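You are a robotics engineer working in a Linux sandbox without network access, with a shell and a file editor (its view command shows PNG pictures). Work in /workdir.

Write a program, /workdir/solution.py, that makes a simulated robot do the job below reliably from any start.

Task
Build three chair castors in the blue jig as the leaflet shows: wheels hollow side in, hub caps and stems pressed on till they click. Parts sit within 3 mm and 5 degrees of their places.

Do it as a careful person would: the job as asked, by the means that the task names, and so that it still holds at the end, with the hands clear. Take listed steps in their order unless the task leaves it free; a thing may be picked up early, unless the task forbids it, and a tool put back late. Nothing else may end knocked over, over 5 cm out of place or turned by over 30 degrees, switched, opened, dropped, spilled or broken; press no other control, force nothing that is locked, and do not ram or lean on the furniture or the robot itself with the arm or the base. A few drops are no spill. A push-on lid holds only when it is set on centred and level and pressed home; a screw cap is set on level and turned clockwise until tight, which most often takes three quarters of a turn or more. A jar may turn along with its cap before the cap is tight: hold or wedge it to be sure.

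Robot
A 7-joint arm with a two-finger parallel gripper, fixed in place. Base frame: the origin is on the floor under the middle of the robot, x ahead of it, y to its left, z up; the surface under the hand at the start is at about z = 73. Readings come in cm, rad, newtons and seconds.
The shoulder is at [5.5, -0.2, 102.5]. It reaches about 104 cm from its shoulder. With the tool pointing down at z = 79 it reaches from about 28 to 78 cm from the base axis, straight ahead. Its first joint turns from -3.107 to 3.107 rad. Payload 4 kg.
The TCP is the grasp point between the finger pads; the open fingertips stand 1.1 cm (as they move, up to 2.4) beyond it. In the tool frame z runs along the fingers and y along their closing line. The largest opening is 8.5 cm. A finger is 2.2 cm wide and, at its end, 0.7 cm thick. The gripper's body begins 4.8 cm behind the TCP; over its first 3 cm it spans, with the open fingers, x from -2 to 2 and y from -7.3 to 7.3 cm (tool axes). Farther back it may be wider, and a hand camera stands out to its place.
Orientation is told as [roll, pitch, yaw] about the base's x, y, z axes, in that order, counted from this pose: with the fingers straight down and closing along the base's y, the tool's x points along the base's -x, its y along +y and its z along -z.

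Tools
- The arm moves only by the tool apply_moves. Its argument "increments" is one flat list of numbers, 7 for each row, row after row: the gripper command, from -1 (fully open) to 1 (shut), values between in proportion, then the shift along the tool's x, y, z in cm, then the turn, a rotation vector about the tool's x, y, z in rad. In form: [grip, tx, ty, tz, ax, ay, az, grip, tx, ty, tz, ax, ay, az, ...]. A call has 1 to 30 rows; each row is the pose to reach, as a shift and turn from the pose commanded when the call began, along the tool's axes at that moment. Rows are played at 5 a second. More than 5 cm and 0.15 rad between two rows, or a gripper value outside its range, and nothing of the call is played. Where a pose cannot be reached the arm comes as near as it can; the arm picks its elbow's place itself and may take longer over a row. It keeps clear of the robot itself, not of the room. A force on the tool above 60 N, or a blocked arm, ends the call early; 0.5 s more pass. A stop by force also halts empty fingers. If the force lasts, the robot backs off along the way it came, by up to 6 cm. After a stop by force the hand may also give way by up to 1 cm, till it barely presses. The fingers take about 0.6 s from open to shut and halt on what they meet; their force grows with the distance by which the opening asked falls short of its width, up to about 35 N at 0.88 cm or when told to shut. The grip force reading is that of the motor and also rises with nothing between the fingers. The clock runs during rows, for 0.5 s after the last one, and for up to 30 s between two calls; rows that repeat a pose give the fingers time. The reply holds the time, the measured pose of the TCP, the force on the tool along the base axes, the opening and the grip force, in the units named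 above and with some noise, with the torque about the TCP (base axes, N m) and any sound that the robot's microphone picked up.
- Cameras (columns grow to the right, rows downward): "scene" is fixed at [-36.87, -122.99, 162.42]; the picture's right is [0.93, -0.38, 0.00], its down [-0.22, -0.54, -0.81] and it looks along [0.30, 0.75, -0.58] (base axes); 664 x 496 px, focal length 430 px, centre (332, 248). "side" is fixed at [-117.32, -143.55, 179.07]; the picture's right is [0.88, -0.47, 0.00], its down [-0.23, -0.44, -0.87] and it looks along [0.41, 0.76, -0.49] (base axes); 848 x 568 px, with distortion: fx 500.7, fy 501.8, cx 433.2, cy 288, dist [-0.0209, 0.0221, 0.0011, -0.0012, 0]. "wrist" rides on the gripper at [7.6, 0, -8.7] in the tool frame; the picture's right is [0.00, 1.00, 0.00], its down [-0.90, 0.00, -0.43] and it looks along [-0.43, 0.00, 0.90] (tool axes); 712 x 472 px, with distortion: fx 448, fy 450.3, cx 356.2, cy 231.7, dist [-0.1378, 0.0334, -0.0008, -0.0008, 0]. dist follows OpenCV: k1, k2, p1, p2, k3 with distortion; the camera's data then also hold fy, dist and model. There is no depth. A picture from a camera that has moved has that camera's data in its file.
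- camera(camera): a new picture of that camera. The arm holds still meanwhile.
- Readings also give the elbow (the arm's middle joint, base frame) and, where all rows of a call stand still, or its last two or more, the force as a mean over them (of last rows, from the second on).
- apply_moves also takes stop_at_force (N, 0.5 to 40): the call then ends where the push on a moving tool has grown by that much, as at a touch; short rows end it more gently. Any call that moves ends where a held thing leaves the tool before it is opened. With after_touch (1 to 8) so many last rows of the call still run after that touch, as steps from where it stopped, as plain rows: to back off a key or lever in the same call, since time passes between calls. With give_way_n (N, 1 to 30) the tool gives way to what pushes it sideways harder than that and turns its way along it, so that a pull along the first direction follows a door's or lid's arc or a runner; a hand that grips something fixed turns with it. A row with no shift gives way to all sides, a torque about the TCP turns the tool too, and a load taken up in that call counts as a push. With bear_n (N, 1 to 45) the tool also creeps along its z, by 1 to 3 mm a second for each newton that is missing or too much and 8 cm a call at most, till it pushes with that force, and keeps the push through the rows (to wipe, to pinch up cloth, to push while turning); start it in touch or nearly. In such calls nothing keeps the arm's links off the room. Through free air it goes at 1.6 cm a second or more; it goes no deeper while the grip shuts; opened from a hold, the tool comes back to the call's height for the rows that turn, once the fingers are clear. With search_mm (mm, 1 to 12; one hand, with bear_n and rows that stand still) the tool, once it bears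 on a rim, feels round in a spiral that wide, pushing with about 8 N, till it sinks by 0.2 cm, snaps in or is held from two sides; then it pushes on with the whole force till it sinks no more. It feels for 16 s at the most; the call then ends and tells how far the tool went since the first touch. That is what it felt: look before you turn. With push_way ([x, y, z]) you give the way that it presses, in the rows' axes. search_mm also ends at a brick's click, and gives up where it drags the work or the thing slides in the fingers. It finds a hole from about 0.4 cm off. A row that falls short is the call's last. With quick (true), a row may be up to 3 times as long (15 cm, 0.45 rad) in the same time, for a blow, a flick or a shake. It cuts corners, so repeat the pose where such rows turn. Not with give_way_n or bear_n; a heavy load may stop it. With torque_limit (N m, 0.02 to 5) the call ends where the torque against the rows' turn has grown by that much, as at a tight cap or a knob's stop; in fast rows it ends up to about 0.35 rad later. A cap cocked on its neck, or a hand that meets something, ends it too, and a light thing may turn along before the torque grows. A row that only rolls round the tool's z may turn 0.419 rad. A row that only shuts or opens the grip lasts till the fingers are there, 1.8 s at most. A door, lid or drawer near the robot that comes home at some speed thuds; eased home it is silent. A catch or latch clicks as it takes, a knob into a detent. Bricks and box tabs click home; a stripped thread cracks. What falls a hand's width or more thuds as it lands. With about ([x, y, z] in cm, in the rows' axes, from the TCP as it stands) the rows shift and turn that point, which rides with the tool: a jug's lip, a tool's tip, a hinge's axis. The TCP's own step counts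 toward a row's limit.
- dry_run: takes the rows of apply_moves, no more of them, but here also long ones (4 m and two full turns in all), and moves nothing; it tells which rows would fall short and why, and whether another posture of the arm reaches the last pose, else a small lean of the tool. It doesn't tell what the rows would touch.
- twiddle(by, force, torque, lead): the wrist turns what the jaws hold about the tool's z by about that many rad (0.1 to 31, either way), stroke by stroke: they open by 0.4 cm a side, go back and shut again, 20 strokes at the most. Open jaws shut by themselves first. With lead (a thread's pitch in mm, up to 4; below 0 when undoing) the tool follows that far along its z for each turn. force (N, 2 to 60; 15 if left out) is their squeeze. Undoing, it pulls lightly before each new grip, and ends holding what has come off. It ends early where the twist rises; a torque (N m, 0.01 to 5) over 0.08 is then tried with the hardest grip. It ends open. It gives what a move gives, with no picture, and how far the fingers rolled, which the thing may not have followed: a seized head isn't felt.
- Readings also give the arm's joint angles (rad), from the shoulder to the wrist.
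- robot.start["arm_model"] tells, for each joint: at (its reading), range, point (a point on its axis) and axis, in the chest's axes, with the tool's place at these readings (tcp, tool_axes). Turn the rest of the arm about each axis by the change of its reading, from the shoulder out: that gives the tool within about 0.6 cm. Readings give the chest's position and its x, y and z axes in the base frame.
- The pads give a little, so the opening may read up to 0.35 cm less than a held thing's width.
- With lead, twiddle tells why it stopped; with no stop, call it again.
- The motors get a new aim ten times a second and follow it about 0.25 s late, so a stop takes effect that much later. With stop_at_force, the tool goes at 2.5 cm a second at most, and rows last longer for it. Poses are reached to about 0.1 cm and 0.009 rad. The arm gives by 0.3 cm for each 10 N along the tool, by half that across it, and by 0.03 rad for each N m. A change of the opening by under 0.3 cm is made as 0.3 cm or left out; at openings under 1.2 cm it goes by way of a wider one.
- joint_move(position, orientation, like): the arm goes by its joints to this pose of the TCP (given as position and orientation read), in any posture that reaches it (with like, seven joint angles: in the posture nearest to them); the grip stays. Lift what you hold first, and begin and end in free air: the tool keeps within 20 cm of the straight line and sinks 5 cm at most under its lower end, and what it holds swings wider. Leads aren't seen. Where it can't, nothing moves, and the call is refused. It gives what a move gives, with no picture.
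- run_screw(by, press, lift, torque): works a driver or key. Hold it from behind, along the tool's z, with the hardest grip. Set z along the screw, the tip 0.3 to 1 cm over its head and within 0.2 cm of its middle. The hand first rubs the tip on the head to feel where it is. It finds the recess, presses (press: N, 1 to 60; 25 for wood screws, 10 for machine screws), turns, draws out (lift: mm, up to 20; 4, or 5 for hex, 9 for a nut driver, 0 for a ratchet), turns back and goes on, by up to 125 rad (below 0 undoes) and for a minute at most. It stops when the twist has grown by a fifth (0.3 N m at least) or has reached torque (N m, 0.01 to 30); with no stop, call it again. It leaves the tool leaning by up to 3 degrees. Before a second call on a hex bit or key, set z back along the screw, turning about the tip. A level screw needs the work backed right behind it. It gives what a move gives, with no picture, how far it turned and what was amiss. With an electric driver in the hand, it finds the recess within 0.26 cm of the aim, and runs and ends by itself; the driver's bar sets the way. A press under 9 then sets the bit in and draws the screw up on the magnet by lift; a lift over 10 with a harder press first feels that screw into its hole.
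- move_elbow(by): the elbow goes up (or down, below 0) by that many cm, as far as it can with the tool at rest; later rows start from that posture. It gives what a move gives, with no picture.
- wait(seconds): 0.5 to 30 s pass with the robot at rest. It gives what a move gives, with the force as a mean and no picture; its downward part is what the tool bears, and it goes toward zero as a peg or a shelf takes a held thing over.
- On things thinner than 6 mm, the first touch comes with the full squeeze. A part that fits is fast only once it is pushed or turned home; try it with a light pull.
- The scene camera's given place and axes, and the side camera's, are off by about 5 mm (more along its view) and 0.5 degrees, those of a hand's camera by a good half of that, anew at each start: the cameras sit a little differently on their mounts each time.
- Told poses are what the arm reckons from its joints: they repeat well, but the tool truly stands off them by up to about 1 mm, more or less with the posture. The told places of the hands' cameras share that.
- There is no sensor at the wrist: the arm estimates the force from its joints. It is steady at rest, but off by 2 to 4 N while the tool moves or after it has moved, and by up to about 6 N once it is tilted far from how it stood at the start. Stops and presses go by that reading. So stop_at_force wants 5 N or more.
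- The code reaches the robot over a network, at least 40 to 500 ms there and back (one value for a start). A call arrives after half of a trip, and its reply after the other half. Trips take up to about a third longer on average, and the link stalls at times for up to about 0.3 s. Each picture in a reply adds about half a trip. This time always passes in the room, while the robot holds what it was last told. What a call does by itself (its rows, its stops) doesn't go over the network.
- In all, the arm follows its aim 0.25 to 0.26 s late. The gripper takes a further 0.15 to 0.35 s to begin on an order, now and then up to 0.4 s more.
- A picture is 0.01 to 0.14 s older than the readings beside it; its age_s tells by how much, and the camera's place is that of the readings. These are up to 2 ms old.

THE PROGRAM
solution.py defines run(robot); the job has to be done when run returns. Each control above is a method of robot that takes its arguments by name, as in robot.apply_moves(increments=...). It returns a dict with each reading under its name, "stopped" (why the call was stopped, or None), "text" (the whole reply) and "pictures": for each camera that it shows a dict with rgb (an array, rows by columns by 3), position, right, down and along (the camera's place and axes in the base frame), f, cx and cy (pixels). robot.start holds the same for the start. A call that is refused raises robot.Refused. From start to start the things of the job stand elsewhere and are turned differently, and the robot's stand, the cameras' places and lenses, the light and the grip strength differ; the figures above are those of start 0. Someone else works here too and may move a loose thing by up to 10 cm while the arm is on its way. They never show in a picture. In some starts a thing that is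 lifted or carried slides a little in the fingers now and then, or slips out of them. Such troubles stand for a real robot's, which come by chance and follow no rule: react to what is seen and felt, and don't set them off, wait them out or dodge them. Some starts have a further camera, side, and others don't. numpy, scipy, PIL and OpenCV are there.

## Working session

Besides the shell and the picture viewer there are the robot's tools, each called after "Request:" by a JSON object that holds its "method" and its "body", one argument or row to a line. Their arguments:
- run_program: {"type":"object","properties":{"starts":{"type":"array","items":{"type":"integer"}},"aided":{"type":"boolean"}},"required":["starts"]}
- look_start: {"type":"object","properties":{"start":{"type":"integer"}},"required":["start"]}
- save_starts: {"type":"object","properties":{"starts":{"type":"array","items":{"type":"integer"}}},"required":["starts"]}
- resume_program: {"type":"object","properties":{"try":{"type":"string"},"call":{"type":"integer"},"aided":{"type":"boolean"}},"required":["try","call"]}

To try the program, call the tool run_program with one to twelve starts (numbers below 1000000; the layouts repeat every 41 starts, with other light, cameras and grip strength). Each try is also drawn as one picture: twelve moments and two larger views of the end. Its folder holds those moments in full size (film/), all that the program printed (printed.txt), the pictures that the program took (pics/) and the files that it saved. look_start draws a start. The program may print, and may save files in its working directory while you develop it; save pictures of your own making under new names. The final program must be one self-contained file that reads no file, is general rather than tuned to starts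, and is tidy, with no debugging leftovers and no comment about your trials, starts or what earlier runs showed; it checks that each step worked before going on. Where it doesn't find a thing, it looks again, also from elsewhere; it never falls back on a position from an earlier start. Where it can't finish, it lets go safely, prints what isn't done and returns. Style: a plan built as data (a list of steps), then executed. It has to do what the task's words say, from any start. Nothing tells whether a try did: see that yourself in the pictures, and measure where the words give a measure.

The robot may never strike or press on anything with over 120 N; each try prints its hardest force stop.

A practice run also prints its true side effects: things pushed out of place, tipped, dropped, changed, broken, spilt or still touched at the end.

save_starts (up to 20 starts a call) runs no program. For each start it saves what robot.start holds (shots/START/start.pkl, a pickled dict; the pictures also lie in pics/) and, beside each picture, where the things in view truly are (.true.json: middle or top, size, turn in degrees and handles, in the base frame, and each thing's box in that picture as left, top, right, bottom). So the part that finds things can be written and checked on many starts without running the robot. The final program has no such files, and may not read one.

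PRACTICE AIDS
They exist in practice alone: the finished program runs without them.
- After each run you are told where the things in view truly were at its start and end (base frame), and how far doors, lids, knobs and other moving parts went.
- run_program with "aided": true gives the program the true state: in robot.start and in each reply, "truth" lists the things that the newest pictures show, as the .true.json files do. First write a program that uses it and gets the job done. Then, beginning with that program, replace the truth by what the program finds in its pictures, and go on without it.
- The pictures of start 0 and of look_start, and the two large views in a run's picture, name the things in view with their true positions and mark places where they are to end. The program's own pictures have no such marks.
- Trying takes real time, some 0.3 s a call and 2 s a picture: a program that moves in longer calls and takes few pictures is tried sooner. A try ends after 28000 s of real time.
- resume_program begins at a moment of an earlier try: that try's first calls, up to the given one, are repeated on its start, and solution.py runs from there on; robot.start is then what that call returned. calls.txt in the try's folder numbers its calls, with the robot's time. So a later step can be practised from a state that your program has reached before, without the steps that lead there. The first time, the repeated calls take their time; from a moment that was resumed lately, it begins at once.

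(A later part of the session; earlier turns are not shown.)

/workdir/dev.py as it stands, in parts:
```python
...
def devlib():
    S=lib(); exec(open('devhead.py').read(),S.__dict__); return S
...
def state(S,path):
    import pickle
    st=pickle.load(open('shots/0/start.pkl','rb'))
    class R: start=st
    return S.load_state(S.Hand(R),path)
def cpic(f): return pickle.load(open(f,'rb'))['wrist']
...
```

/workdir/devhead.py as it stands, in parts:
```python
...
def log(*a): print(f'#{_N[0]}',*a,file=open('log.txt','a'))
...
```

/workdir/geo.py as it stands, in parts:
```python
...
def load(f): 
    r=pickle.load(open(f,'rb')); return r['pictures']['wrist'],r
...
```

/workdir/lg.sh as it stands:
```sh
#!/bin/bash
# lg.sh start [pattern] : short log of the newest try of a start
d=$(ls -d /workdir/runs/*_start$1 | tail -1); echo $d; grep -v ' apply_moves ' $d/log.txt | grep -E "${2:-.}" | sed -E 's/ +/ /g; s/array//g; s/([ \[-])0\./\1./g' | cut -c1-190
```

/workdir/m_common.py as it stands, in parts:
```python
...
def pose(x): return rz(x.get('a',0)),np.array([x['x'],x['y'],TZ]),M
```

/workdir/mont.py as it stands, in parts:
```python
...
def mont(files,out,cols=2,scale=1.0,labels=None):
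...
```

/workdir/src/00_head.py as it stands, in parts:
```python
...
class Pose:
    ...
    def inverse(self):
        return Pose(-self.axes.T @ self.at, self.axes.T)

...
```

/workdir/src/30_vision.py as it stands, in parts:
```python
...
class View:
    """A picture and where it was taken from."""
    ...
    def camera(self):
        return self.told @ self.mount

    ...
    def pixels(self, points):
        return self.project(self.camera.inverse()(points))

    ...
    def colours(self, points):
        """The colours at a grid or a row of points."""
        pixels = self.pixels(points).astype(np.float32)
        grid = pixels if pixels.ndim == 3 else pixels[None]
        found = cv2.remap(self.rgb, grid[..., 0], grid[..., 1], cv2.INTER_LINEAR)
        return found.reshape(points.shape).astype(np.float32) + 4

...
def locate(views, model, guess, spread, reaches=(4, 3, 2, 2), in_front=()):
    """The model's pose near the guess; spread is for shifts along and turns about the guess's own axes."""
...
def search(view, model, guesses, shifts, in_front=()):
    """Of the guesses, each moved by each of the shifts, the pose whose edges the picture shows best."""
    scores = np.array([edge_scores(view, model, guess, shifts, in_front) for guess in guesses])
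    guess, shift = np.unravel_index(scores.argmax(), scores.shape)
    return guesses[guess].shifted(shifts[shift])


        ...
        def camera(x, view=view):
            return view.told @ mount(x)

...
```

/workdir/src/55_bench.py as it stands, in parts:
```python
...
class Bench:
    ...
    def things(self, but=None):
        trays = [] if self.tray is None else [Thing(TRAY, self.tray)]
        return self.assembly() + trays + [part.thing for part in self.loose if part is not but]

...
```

View /workdir/start0/pics/000_scene.png

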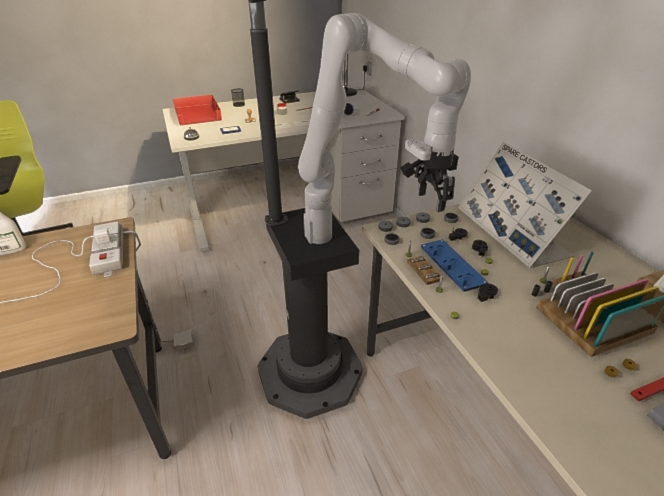

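View /workdir/start0/pics/000_wrist.png

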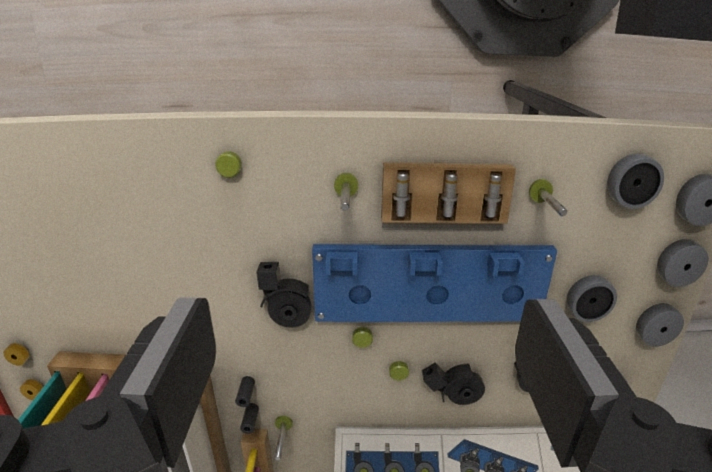

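```bash
cd /workdir; ls runs | tail -20; ./lg.sh 4 | sed -n 1,200p | cut -c1-170 | head -130
```

```text
007_start14
007_start16
007_start18
007_start2
007_start3
007_start5
007_start7
007_start9
008_start0
009_start0
009_start7
010_start0
010_start7
011_start7
012_start0
013_start0
014_start1
014_start2
014_start3
014_start4
/workdir/runs/014_start4
#24 above axle of castor 1 .01 .8 0 (([-.055, .033, . ]), .82)
#26 down [ .003 -.027 . ] .83 [ .05 -.026 -.018]
#27 shut .81 [-.026 .04 -.018]
#29 held [-.004 .005 .021] [ . -.006 -. ] .91 | [-.098 .004 -.015] [-.001 .026 -. ] .85 |
#29 jig [-.047 .019 .014] .83 .54
#30 enter 0 False [ .056 -.043 -.515] [-.3 1.2 3.5]
#31 lower [ .046 -.003 -.015] [-.1 .9 7.9]
#34 after [ .015 .034 -.114] [.005 .002 . ] .84 1.0
#36 above axle of castor 2 .7 .8 0 (([-.006, .028, . ]), .89)
#38 above axle of castor 2 .69 .8 0 (([ .002, -.004, . ]), .82)
#40 down [ .002 -.003 . ] .88 [ .048 -.01 .067]
#41 shut .81 [-.046 .041 .067]
#43 held [-.007 .007 .016] [-. -.005 . ] .88 | [-.162 .01 .078] [-.001 .031 -. ] .80 |
#43 jig [-.056 .024 -.014] .86 .64
#44 enter 0 False [ .089 -.032 -.497] [-.4 1.6 2.4]
#45 lower [ .079 -.022 -.007] [-.3 1.9 7.6]
#48 after [-.02 .013 -.126] [ .003 .002 -. ] .84 1.0
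#51 above axle of castor 3 .82 .8 8 (([-.007, -.025, . ]), .85)
#53 above axle of castor 3 .62 .8 8 (([-.02 , .016, . ]), .86)
#55 above axle of castor 3 .56 .8 8 (([-.002, -.03 , . ]), .86)
#57 down [-.027 .016 . ] .83 [-.047 .032 .067]
#58 shut .81 [.016 .001 .07 ]
#60 held [-.008 -.002 .004] [ . -.002 . ] .82 | [-.145 .01 .07 ] [.003 .029 . ] .82 |
#60 jig [-.029 .002 -.004] .92 .47
#61 enter 0 False [ .027 .1 -.463] [ .4 -.7 3.4]
#62 lower [ .057 -.01 -.013] [-.5 1.3 8.3]
#65 after [ .011 .067 -.11 ] [ .003 .012 -. ] .86 1.0
#67 above lower wheel of castor 1 .06 5.5 0 (([-.041, .005, . ]), .76)
#69 down [-.068 .005 . ] .05 [ .006 .012 -.06 ]
#69 MISHAP the part is no longer between the fingers
#79 above lower wheel of castor 1 .08 5.5 0 (([-.009, -.014, . ]), .79)
#81 down [-.038 .012 . ] .58 [ .043 -.019 .012]
#82 shut 5.4 [-.087 -.038 .011]
#84 held [-.036 -.001 .024] [. .005 . ] .72 | [-.043 .002 .033] [.003 .006 . ] .69 |
#84 jig [-.047 .016 .021] .9 .45
#85 enter 0 False [ .068 .058 -.751] [ .5 .9 -.6]
#86 lower [ .008 -.042 -.011] [-.1 2. 4.5]
#89 after [ .095 -.071 .043] [-.007 -.024 . ] .79 .95
#91 above lower wheel of castor 2 .08 5.5 0 (([ .029, -.063, . ]), .72)
#93 down [-.041 .02 . ] .58 [ .032 .005 -.031]
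#94 shut 5.49 [-.072 -.013 -.031]
#96 held [-.048 .009 .04 ] [.001 .007 . ] .71 | [-.054 .007 .048] [.001 .008 . ] .71 |
#96 jig [-.035 .037 -.048] .89 .58
#97 enter 0 False [-.031 .004 -.665] [-1.1 -.1 -2. ]
#98 lower [ .039 -.056 .045] [-1.3 1.6 4.2]
#101 after [ .113 -.02 .044] [-.005 -.019 -. ] .8 .95
#104 above lower wheel of castor 3 .85 5.5 8 (([-.025, -.046, . ]), .68)
#106 down [.048 .019 . ] .58 [ .066 -.035 .017]
#107 shut 5.49 [.039 .04 .012]
#110 held [-.017 .007 .055] [.001 .008 . ] .70 | [-.048 .002 .09 ] [.002 .005 . ] .68 |
#110 jig [-.023 .036 -.02 ] .84 .43
#111 enter 0 False [ .035 -.002 -.713] [ .6 .4 -.2]
#112 lower [-.005 -.022 .007] [-.5 2.4 4.8]
#115 after [ .074 -.049 .015] [-.013 -.009 -. ] .75 .96
#118 above body of castor 1 .51 4.8 0 (([-.007, .02 , . ]), .86)
#120 down [-.026 -.003 . ] .74 [-.034 -.046 -.016]
#121 shut 4.64 [ .005 .051 -.016]
#123 held [.04 .001 .029] [ .001 -.001 .007] .80 | [.038 .001 .033] [ .001 -.003 .007] .80 |
#123 jig [ .002 -.005 -.001] .88 .54
#124 enter 0 False [ .064 -.015 -.715] [ . 1.2 -.2]
#125 lower [.004 .105 1.105] [ .8 .6 -.2]
#126 held [-.003 .003 .007] [ .001 -.001 -. ] .77 | [-.005 .003 .009] [ .003 -.001 -.001] .76 |
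#126 jig [-.017 .02 -.007] .63 .45
#130 after [ .001 -.061 .021] [ .004 -.002 -.003] .79 .96
#133 above body of castor 2 1.35 4.8 8 (([-.02 , .033, . ]), .74)
#135 down [-.017 .019 . ] .52 [-.016 .039 .014]
#136 shut 4.64 [.008 .018 .016]
#138 held [ .009 .01 -.05 ] [-. -.004 .008] .67 | [ .049 -. -.067] [ .001 -.023 .005] .77 |
#138 jig [-.025 -.016 -.001] .94 .5
#139 enter 0 False [ .066 .037 -.784] [ 1.6 .6 -.7]
#140 lower [-.014 .007 1.226] [ 1.8 -.7 -1.1]
#141 held [ .004 .002 -.002] [-. . .001] .71 | [ .005 .002 -.003] [-.001 .001 .001] .71 |
#141 jig [-.023 -.042 -.02 ] .94 .43
#145 after [.042 .058 .224] [ .005 -.019 .014] .77 .96
#147 above body of castor 3 2.18 4.8 8 (([-.107, .033, . ]), .68)
#149 down [-.02 .008 . ] .58 [-.024 -.064 -.027]
#150 shut 4.6 [-.036 -.061 -.04 ]
#152 held [-.086 -.003 -.045] [-. -.003 .021] .53 | [-.075 -.006 -.097] [-.005 -.017 .043] .77 |
#152 jig [ .025 -.023 -.001] .98 .26
#153 enter 0 False [-.036 .004 -.77 ] [ 1.1 -1.2 -.7]
#154 lower [ .044 -.046 1.26 ] [ 1.4 -.8 .6]
#155 held [-.118 .002 .002] [ . .004 -.018] .66 | [-.125 .002 . ] [-.004 .021 .007] .71 |
#155 jig [ .02 -.016 .007] .9 .26
#159 after [-.084 -.028 .255] [-.003 .01 -.019] .58 .93
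#161 above upper wheel of castor 1 .01 5.5 0 (([.004, .034, . ]), .82)
#163 down [ .041 -.026 . ] .49 [.003 .003 .013]
#164 shut 5.36 [.036 .019 .013]
#166 held [-.058 -.001 .049] [-. .003 . ] .82 | [-.101 .006 .1 ] [-.004 -.003 . ] .79 |
#166 jig [-.031 .038 -.031] .84 .36
#167 enter 0 False [ .013 .041 -.656] [-.4 -.5 -.1]
#168 lower [.013 .001 .044] [-1.2 .5 3.9]
#171 after [ .025 -.008 .086] [ .009 -.01 . ] .84 .96
#173 above upper wheel of castor 2 .01 5.5 0 (([.035, .069, . ]), .81)
#175 down [ .016 -.033 . ] .59 [-.03 -.021 .012]
#176 shut 5.43 [ .042 -.019 .012]
#178 held [-.036 .008 .041] [. .002 . ] .82 | [-.062 .001 .077] [ .003 -.001 . ] .79 |
#178 jig [-.033 -.007 -.036] .84 .39
#179 enter 0 False [-.001 -.002 -.652] [ .7 .9 -.5]
#180 lower [-.041 -.032 .038] [-.4 1.4 6. ]
#183 after [-.005 -.035 .036] [ .002 -.005 . ] .87 .93
#186 above upper wheel of castor 3 .24 5.5 0 (([-.02, -.02, . ]), .66)
#189 above upper wheel of castor 3 .23 5.5 0 (([-.038, -.004, . ]), .7)
#191 down [-.065 .023 . ] .54 [ .036 .052 -.066]
#192 shut 5.49 [ .113 -.012 -.066]
#195 held [-.028 .024 .066] [ . .006 -. ] .72 | [-.077 .004 .138] [ .002 .005 -. ] .83 |
#195 jig [-.055 .022 .001] .95 .26
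#196 enter 0 False [ .046 -.027 -.688] [ .5 .9 -.5]
 TEXT stopped in row 8: the force on the tool changed by as much as was asked; the commanded pose now lies on the row's line, as far along as the tool got
#197 lower [ .136 -.077 .492] [ 1.6 .1 -.3]
#200 after [ .054 -.089 -.109] [-.01 -.009 . ] .34 .93
#202 above hub cap of castor 1 .27 2.4 0 (([-.068, -.015, . ]), .85)
#204 down [-.008 .005 . ] .84 [ .013 -.103 -.027]
#205 shut 2.37 [ .046 -.114 -.027]
#208 held [-.019 .004 -.001] [ . -. -.] .77 | [ .071 -.006 -.153] [-. -.453 . ] .77 |
#208 jig [-.052 -.017 -.028] .9 .41
#209 enter 0 False [ .045 .029 -.555] [-.2 . 3.2]
#209 lower [.045 .029 .145] [-.2 . 3.2]
#215 press 7 snap [ .065 -.291 -.065] [-2.2 1.6 15.9]
#219 after [.042 .017 .021] [.015 .011 . ] .96 1.0
#221 above hub cap of castor 2 .85 2.4 0 (([.051, .018, . ]), .9)
#223 down [-.037 .012 . ] .86 [-.053 .011 -.013]
#224 shut 2.37 [-.014 -.015 -.013]
#226 held [.008 .002 .009] [-. -. .] .93 | [ .073 -.012 -.126] [-. -.466 . ] .82 |
#226 jig [-.023 .016 -.029] .88 .4
#227 enter 0 False [ .058 .008 -.537] [-.3 . 2.5]
#227 lower [.058 .008 .163] [-.3 . 2.5]
#233 press 7 snap [ .178 -.162 -.047] [-2.4 1.8 17.5]
#237 after [.008 .026 .053] [ .006 .012 -. ] .95 1.0
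#239 above hub cap of castor 3 1.46 2.4 0 (([-.021, .001, . ]), .91)
```

```bash
cd /workdir; cat mont.py; cat > t_c.py <<'E'
from dev import *
S=devlib()
ims=[]
for d,n in [('014_start4',118),('014_start4',120),('014_start4',123),('014_start4',130),('014_start4',147),('014_start4',152)]:
    im=cpic(f'runs/{d}/c{n:03d}.pkl')['rgb']
    im=(255*np.clip(im[...,::-1]/160.,0,1)**.55).astype(np.uint8)
    ims.append(im[60:440,150:560])
mont.mont(ims,'v/a.png',3,1.35)
E
python t_c.py
```

```text
import sys,cv2,numpy as np
def mont(files,out,cols=2,scale=1.0,labels=None):
    ims=[cv2.imread(f) if isinstance(f,str) else f for f in files]
    ims=[cv2.resize(i,None,fx=scale,fy=scale,interpolation=cv2.INTER_CUBIC if scale>1 else cv2.INTER_AREA) for i in ims]
    h=max(i.shape[0] for i in ims); w=max(i.shape[1] for i in ims)
    rows=(len(ims)+cols-1)//cols
    M=np.zeros((rows*h,cols*w,3),np.uint8)
    for k,i in enumerate(ims):
        r,c=divmod(k,cols); M[r*h:r*h+i.shape[0],c*w:c*w+i.shape[1]]=i
        t=labels[k] if labels else (files[k].replace('/pics','')[-28:] if isinstance(files[k],str) else str(k))
        cv2.putText(M,str(t),(c*w+4,r*h+14),0,0.45,(0,0,255),1)
    cv2.imwrite(out,M)
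if __name__=='__main__':
    mont(sys.argv[4:],sys.argv[1],int(sys.argv[2]),float(sys.argv[3]))
```

View /workdir/v/a.png

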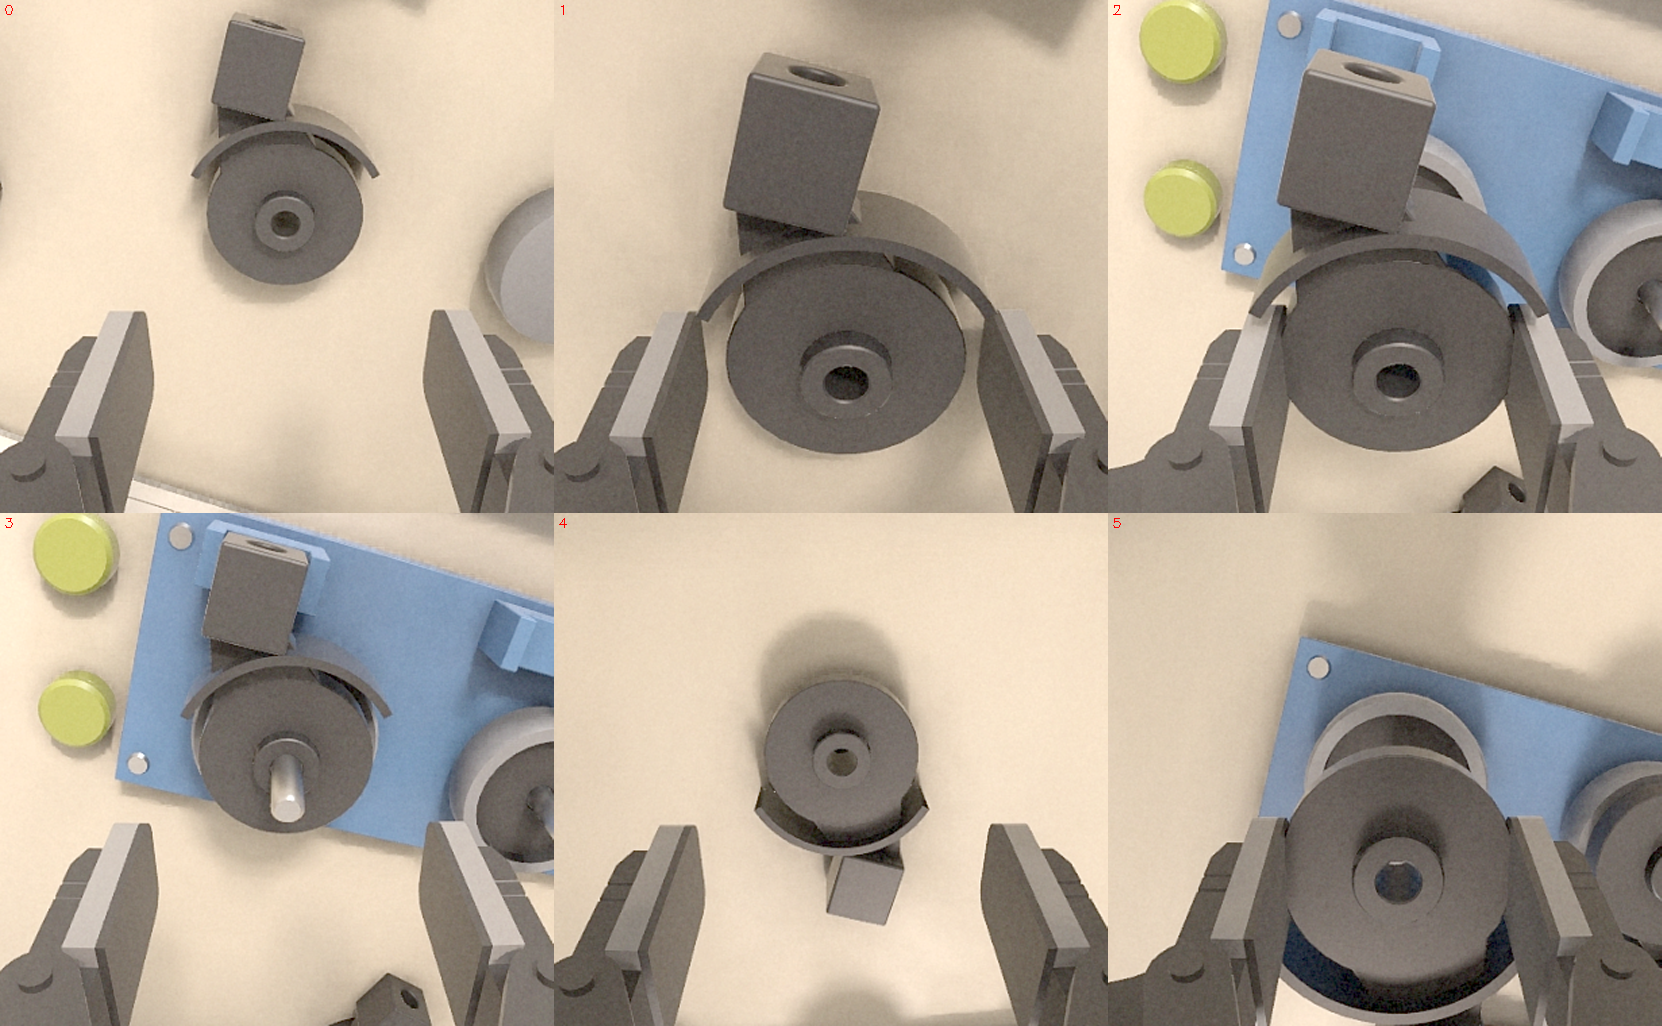

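```bash
cd /workdir; cat > t_c.py <<'E'
from dev import *
S=devlib()
ims=[]
for d,n,c in [('014_start4',204,(356,290,70)),('014_start4',208,(356,290,70)),('014_start4',219,(356,235,110)),('014_start4',81,(356,290,150)),('014_start4',163,(356,290,150)),('014_start4',171,(356,220,130))]:
    im=cpic(f'runs/{d}/c{n:03d}.pkl')['rgb']
    im=(255*np.clip(im[...,::-1]/220.,0,1)**.8).astype(np.uint8)
    x,y,r=c
    ims.append(cv2.resize(im[y-r:y+r,x-r:x+r],(480,480),interpolation=cv2.INTER_CUBIC))
mont.mont(ims,'v/a.png',3,1)
E
python t_c.py; ls runs/014_start4 | grep -v '^c[0-9]' | tr '\n' ' '
```

```text
calls.txt film film.png log.txt pics printed.txt solution.py state021.pkl state034.pkl state048.pkl state065.pkl state089.pkl state101.pkl state115.pkl state130.pkl state145.pkl state159.pkl state171.pkl state183.pkl state200.pkl state219.pkl state237.pkl 
```

View /workdir/v/a.png

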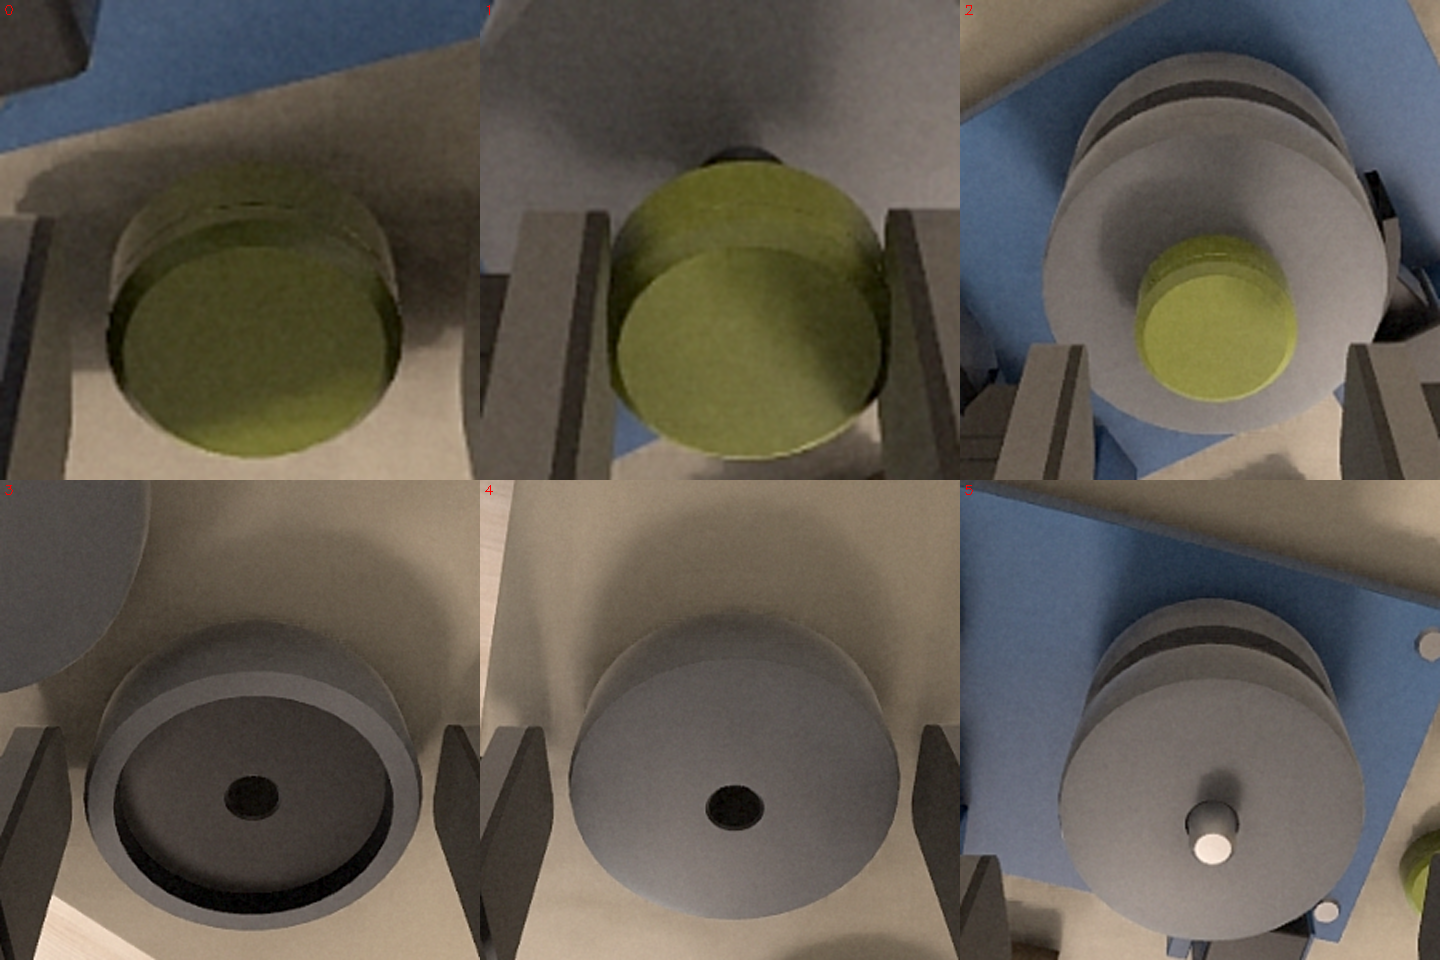

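```bash
cd /workdir; cat > t_ring.py <<'E'
from dev import *
import re,os
S=devlib()
samples=[]
for d in sorted(glob.glob('runs/014_*')):
    sts=sorted(glob.glob(d+'/state*.pkl'))
    for l in open(d+'/log.txt'):
        m=re.match(r'#(\d+) (above|down)',l)
        if not m: continue
        n=int(m.group(1)); st=[s for s in sts if int(s[-7:-4])<=n][-1]
        b=state(S,st)
        w=[float(re.search(r' w=([\d.]+)',x).group(1)) for x in open(d+'/log.txt') if ' apply_moves ' in x and int(x.split()[0][1:])<n][-1]
        v=S.View(cpic(f'{d}/c{n:03d}.pkl'),b.hand.mount,w)
        for p in b.loose:
            if np.linalg.norm(v.camera.at-p.pose.at)<24:
                f=S.locate([v],p.kind.model,p.pose,S.ON_TABLE if p.kind.round else S.TURNING_ON_TABLE,in_front=b.things(but=p))
                if f.support>.5 and f.shown>.9: samples.append((d,n,w,st,p.kind.name,f.pose.at,f.pose.axes,f.support))
pickle.dump(samples,open('samples.pkl','wb'))
from collections import Counter
print(Counter(s[4] for s in samples))
E
time python t_ring.py
cat > t_ring2.py <<'E'
from dev import *
S=devlib()
samples=pickle.load(open('samples.pkl','rb'))
ims=[]
for name,rs,zs in [('hub cap',(.8,1.4),(-.2,1.3)),('lower wheel',(2.0,3.0),(-.2,2.0)),('upper wheel',(2.0,3.0),(-.2,2.0)),('axle',(.1,1.4),(-.2,.8)),('axle',(.1,.6),(5.4,6.3)),('body',(2.1,2.7),(.2,1.9))]:
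    R=np.arange(*rs,.01); Z=np.arange(*zs,.02); acc=np.zeros((len(Z),len(R)))
    for d,n,w,st,k,at,ax,sup in samples:
        if k!=name: continue
        b=state(S,st); v=S.View(cpic(f'{d}/c{n:03d}.pkl'),b.hand.mount,w); P=S.Pose(at,ax)
        a=np.arange(72)*np.pi/36; U=np.stack([np.cos(a),np.sin(a),0*a],1); T=np.stack([-np.sin(a),np.cos(a),0*a],1)
        pts=R[None,:,None,None]*U+Z[:,None,None,None]*S.UP
        px=v.pixels(P(pts)); t=v.pixels(P(pts+.01*T))-px; nn=t[...,::-1]*[-1,1]; nn/=np.linalg.norm(nn,axis=-1,keepdims=True)
        def samp(q): q=q.astype(np.float32).reshape(len(Z),-1,2); return cv2.remap(v.tones,q[...,0],q[...,1],cv2.INTER_CUBIC)
        g=np.linalg.norm(samp(px+.5*nn)-samp(px-.5*nn),axis=2).reshape(len(Z),len(R),-1)
        acc+=(g/(g+12)).mean(2)
    from scipy.ndimage import maximum_filter
    pk=np.argwhere(acc==maximum_filter(acc,7)); pk=sorted(pk,key=lambda p:-acc[tuple(p)])[:6]
    print(name,[(round(R[p[1]],2),round(Z[p[0]],2),round(acc[tuple(p)]/acc.max(),2)) for p in pk])
    im=((acc-acc.min())/np.ptp(acc)*255).astype(np.uint8)[::-1]
    ims.append(cv2.applyColorMap(cv2.resize(im,(260,420)),cv2.COLORMAP_VIRIDIS))
mont.mont(ims,'v/a.png',6,1)
E
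time python t_ring2.py | sed 's/np.float64//g'
```

```text
Counter({'hub cap': 31, 'axle': 28, 'upper wheel': 27, 'body': 24, 'lower wheel': 19})
hub cap [((1.05), (1.06), (1.0)), ((1.19), (0.9), (0.99)), ((1.22), (0.1), (0.61)), ((1.32), (0.5), (0.58))]
lower wheel [((2.24), (1.74), (1.0)), ((2.15), (1.4), (0.63)), ((2.65), (1.74), (0.6)), ((2.75), (1.62), (0.47)), ((2.75), (0.28), (0.46)), ((2.81), (0.64), (0.42))]
upper wheel [((2.67), (1.72), (1.0)), ((2.98), (1.22), (0.53)), ((2.75), (0.28), (0.51)), ((2.78), (0.74), (0.45)), ((2.99), (0.84), (0.43)), ((2.99), (0.66), (0.43))]
axle [((1.2), (0.48), (1.0)), ((1.25), (0.32), (0.86)), ((0.42), (0.58), (0.64)), ((0.2), (0.02), (0.52)), ((1.38), (0.6), (0.49)), ((0.17), (0.68), (0.41))]
axle [((0.3), (5.98), (1.0)), ((0.4), (5.86), (0.81)), ((0.42), (5.4), (0.59)), ((0.1), (5.56), (0.49)), ((0.22), (5.42), (0.47))]
body [((2.39), (1.58), (1.0)), ((2.7), (1.2), (0.54)), ((2.7), (1.8), (0.45)), ((2.42), (0.58), (0.44)), ((2.51), (0.3), (0.36))]
real	0m8.748s
user	0m8.640s
sys	0m0.225s

real	0m15.880s
user	0m17.088s
sys	0m0.594s
```

View /workdir/v/a.png

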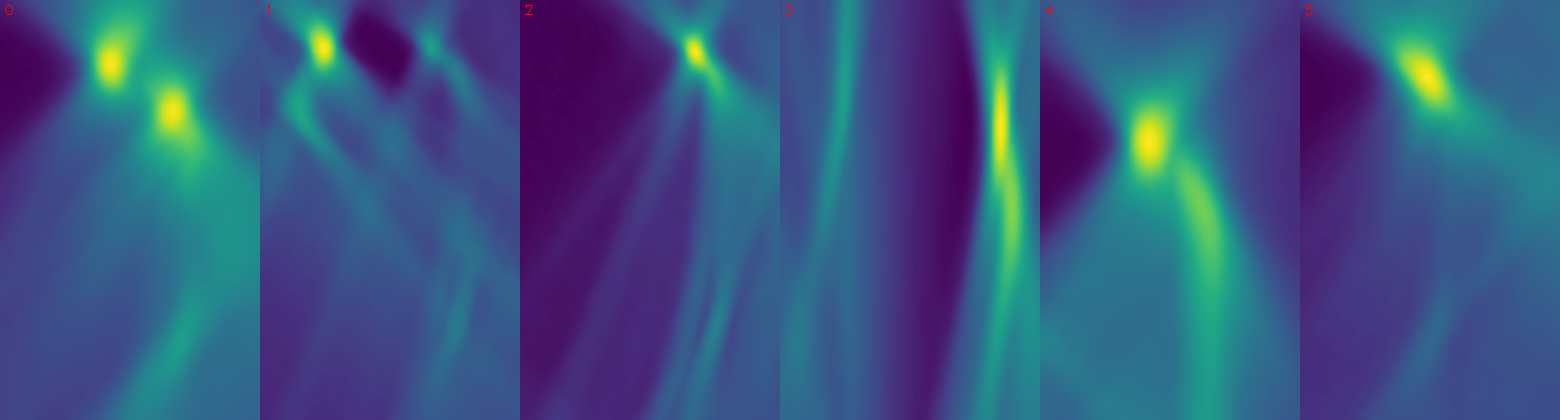

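```bash
cd /workdir; cat > t_web.py <<'E'
from dev import *
S=devlib()
samples=[s for s in pickle.load(open('samples.pkl','rb')) if s[4]=='body']
ims=[]
def eye(s):
    d,n,w,st,k,at,ax,sup=s; b=state(S,st); v=S.View(cpic(f'{d}/c{n:03d}.pkl'),b.hand.mount,w); P=S.Pose(at,ax); return v,P,P.inverse()(v.camera.at)
for i,s in enumerate(samples): print(i,s[0][-6:],s[1],eye(s)[2].round(0),round(s[-1],2),end=' | ')
import sys
for i,z in [tuple(map(float,a.split(','))) for a in sys.argv[1:]]:
    v,P,e=eye(samples[int(i)])
    g=np.arange(-6,3,1/70); h=np.arange(3.2,-4,-1/70); X,Y=np.meshgrid(g,h)
    im=v.colours(P(np.stack([X,Y,0*X+z],-1))); im=(255*np.clip(im[...,::-1]/np.percentile(im,45),0,1.6)**.8/1.6**.8).astype(np.uint8).copy()
    for x in range(-6,3):
        for y in range(-3,4): cv2.circle(im,(int((x+6)*70),int((3.2-y)*70)),2,(0,0,255) if x or y else (0,255,0),-1)
    ims.append(im)
if ims: mont.mont(ims,'v/a.png',2,1,labels=sys.argv[1:])
E
python t_web.py
```

```text
0 start1 128 [ 7.  2. 18.] 0.69 | 1 start1 130 [ 7.  2. 11.] 0.65 | 2 start1 142 [ 7.  2. 19.] 0.74 | 3 start1 144 [ 7.  2. 11.] 0.67 | 4 start1 156 [ 7.  2. 18.] 0.68 | 5 start1 158 [ 7.  2. 11.] 0.53 | 6 start2 70 [ 5.  8. 18.] 0.77 | 7 start2 106 [ 7.  2. 19.] 0.69 | 8 start2 108 [ 7.  2. 11.] 0.6 | 9 start2 121 [-7. -2. 18.] 0.79 | 10 start2 124 [ 7.  2. 19.] 0.75 | 11 start2 126 [ 7.  2. 11.] 0.61 | 12 start2 139 [-10.  -3.  16.] 0.83 | 13 start2 141 [-10.  -3.   9.] 0.75 | 14 start3 25 [ -5. -13.  19.] 0.75 | 15 start4 53 [ 8. 10. 20.] 0.88 | 16 start4 91 [-5. 12. 18.] 0.68 | 17 start4 118 [-14.   4.  18.] 0.78 | 18 start4 118 [-7. -2. 18.] 0.86 | 19 start4 120 [-7. -2. 11.] 0.74 | 20 start4 133 [ 6.  2. 19.] 0.69 | 21 start4 135 [ 6.  2. 12.] 0.6 | 22 start4 147 [ 6.  2. 19.] 0.62 | 23 start4 149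 [ 4.  1. 13.] 0.64 | 
```

```bash
cd /workdir; python t_web.py 19,1.58 19,2.08 15,1.58 21,1.58 >/dev/null
```

```text
(no output)
```

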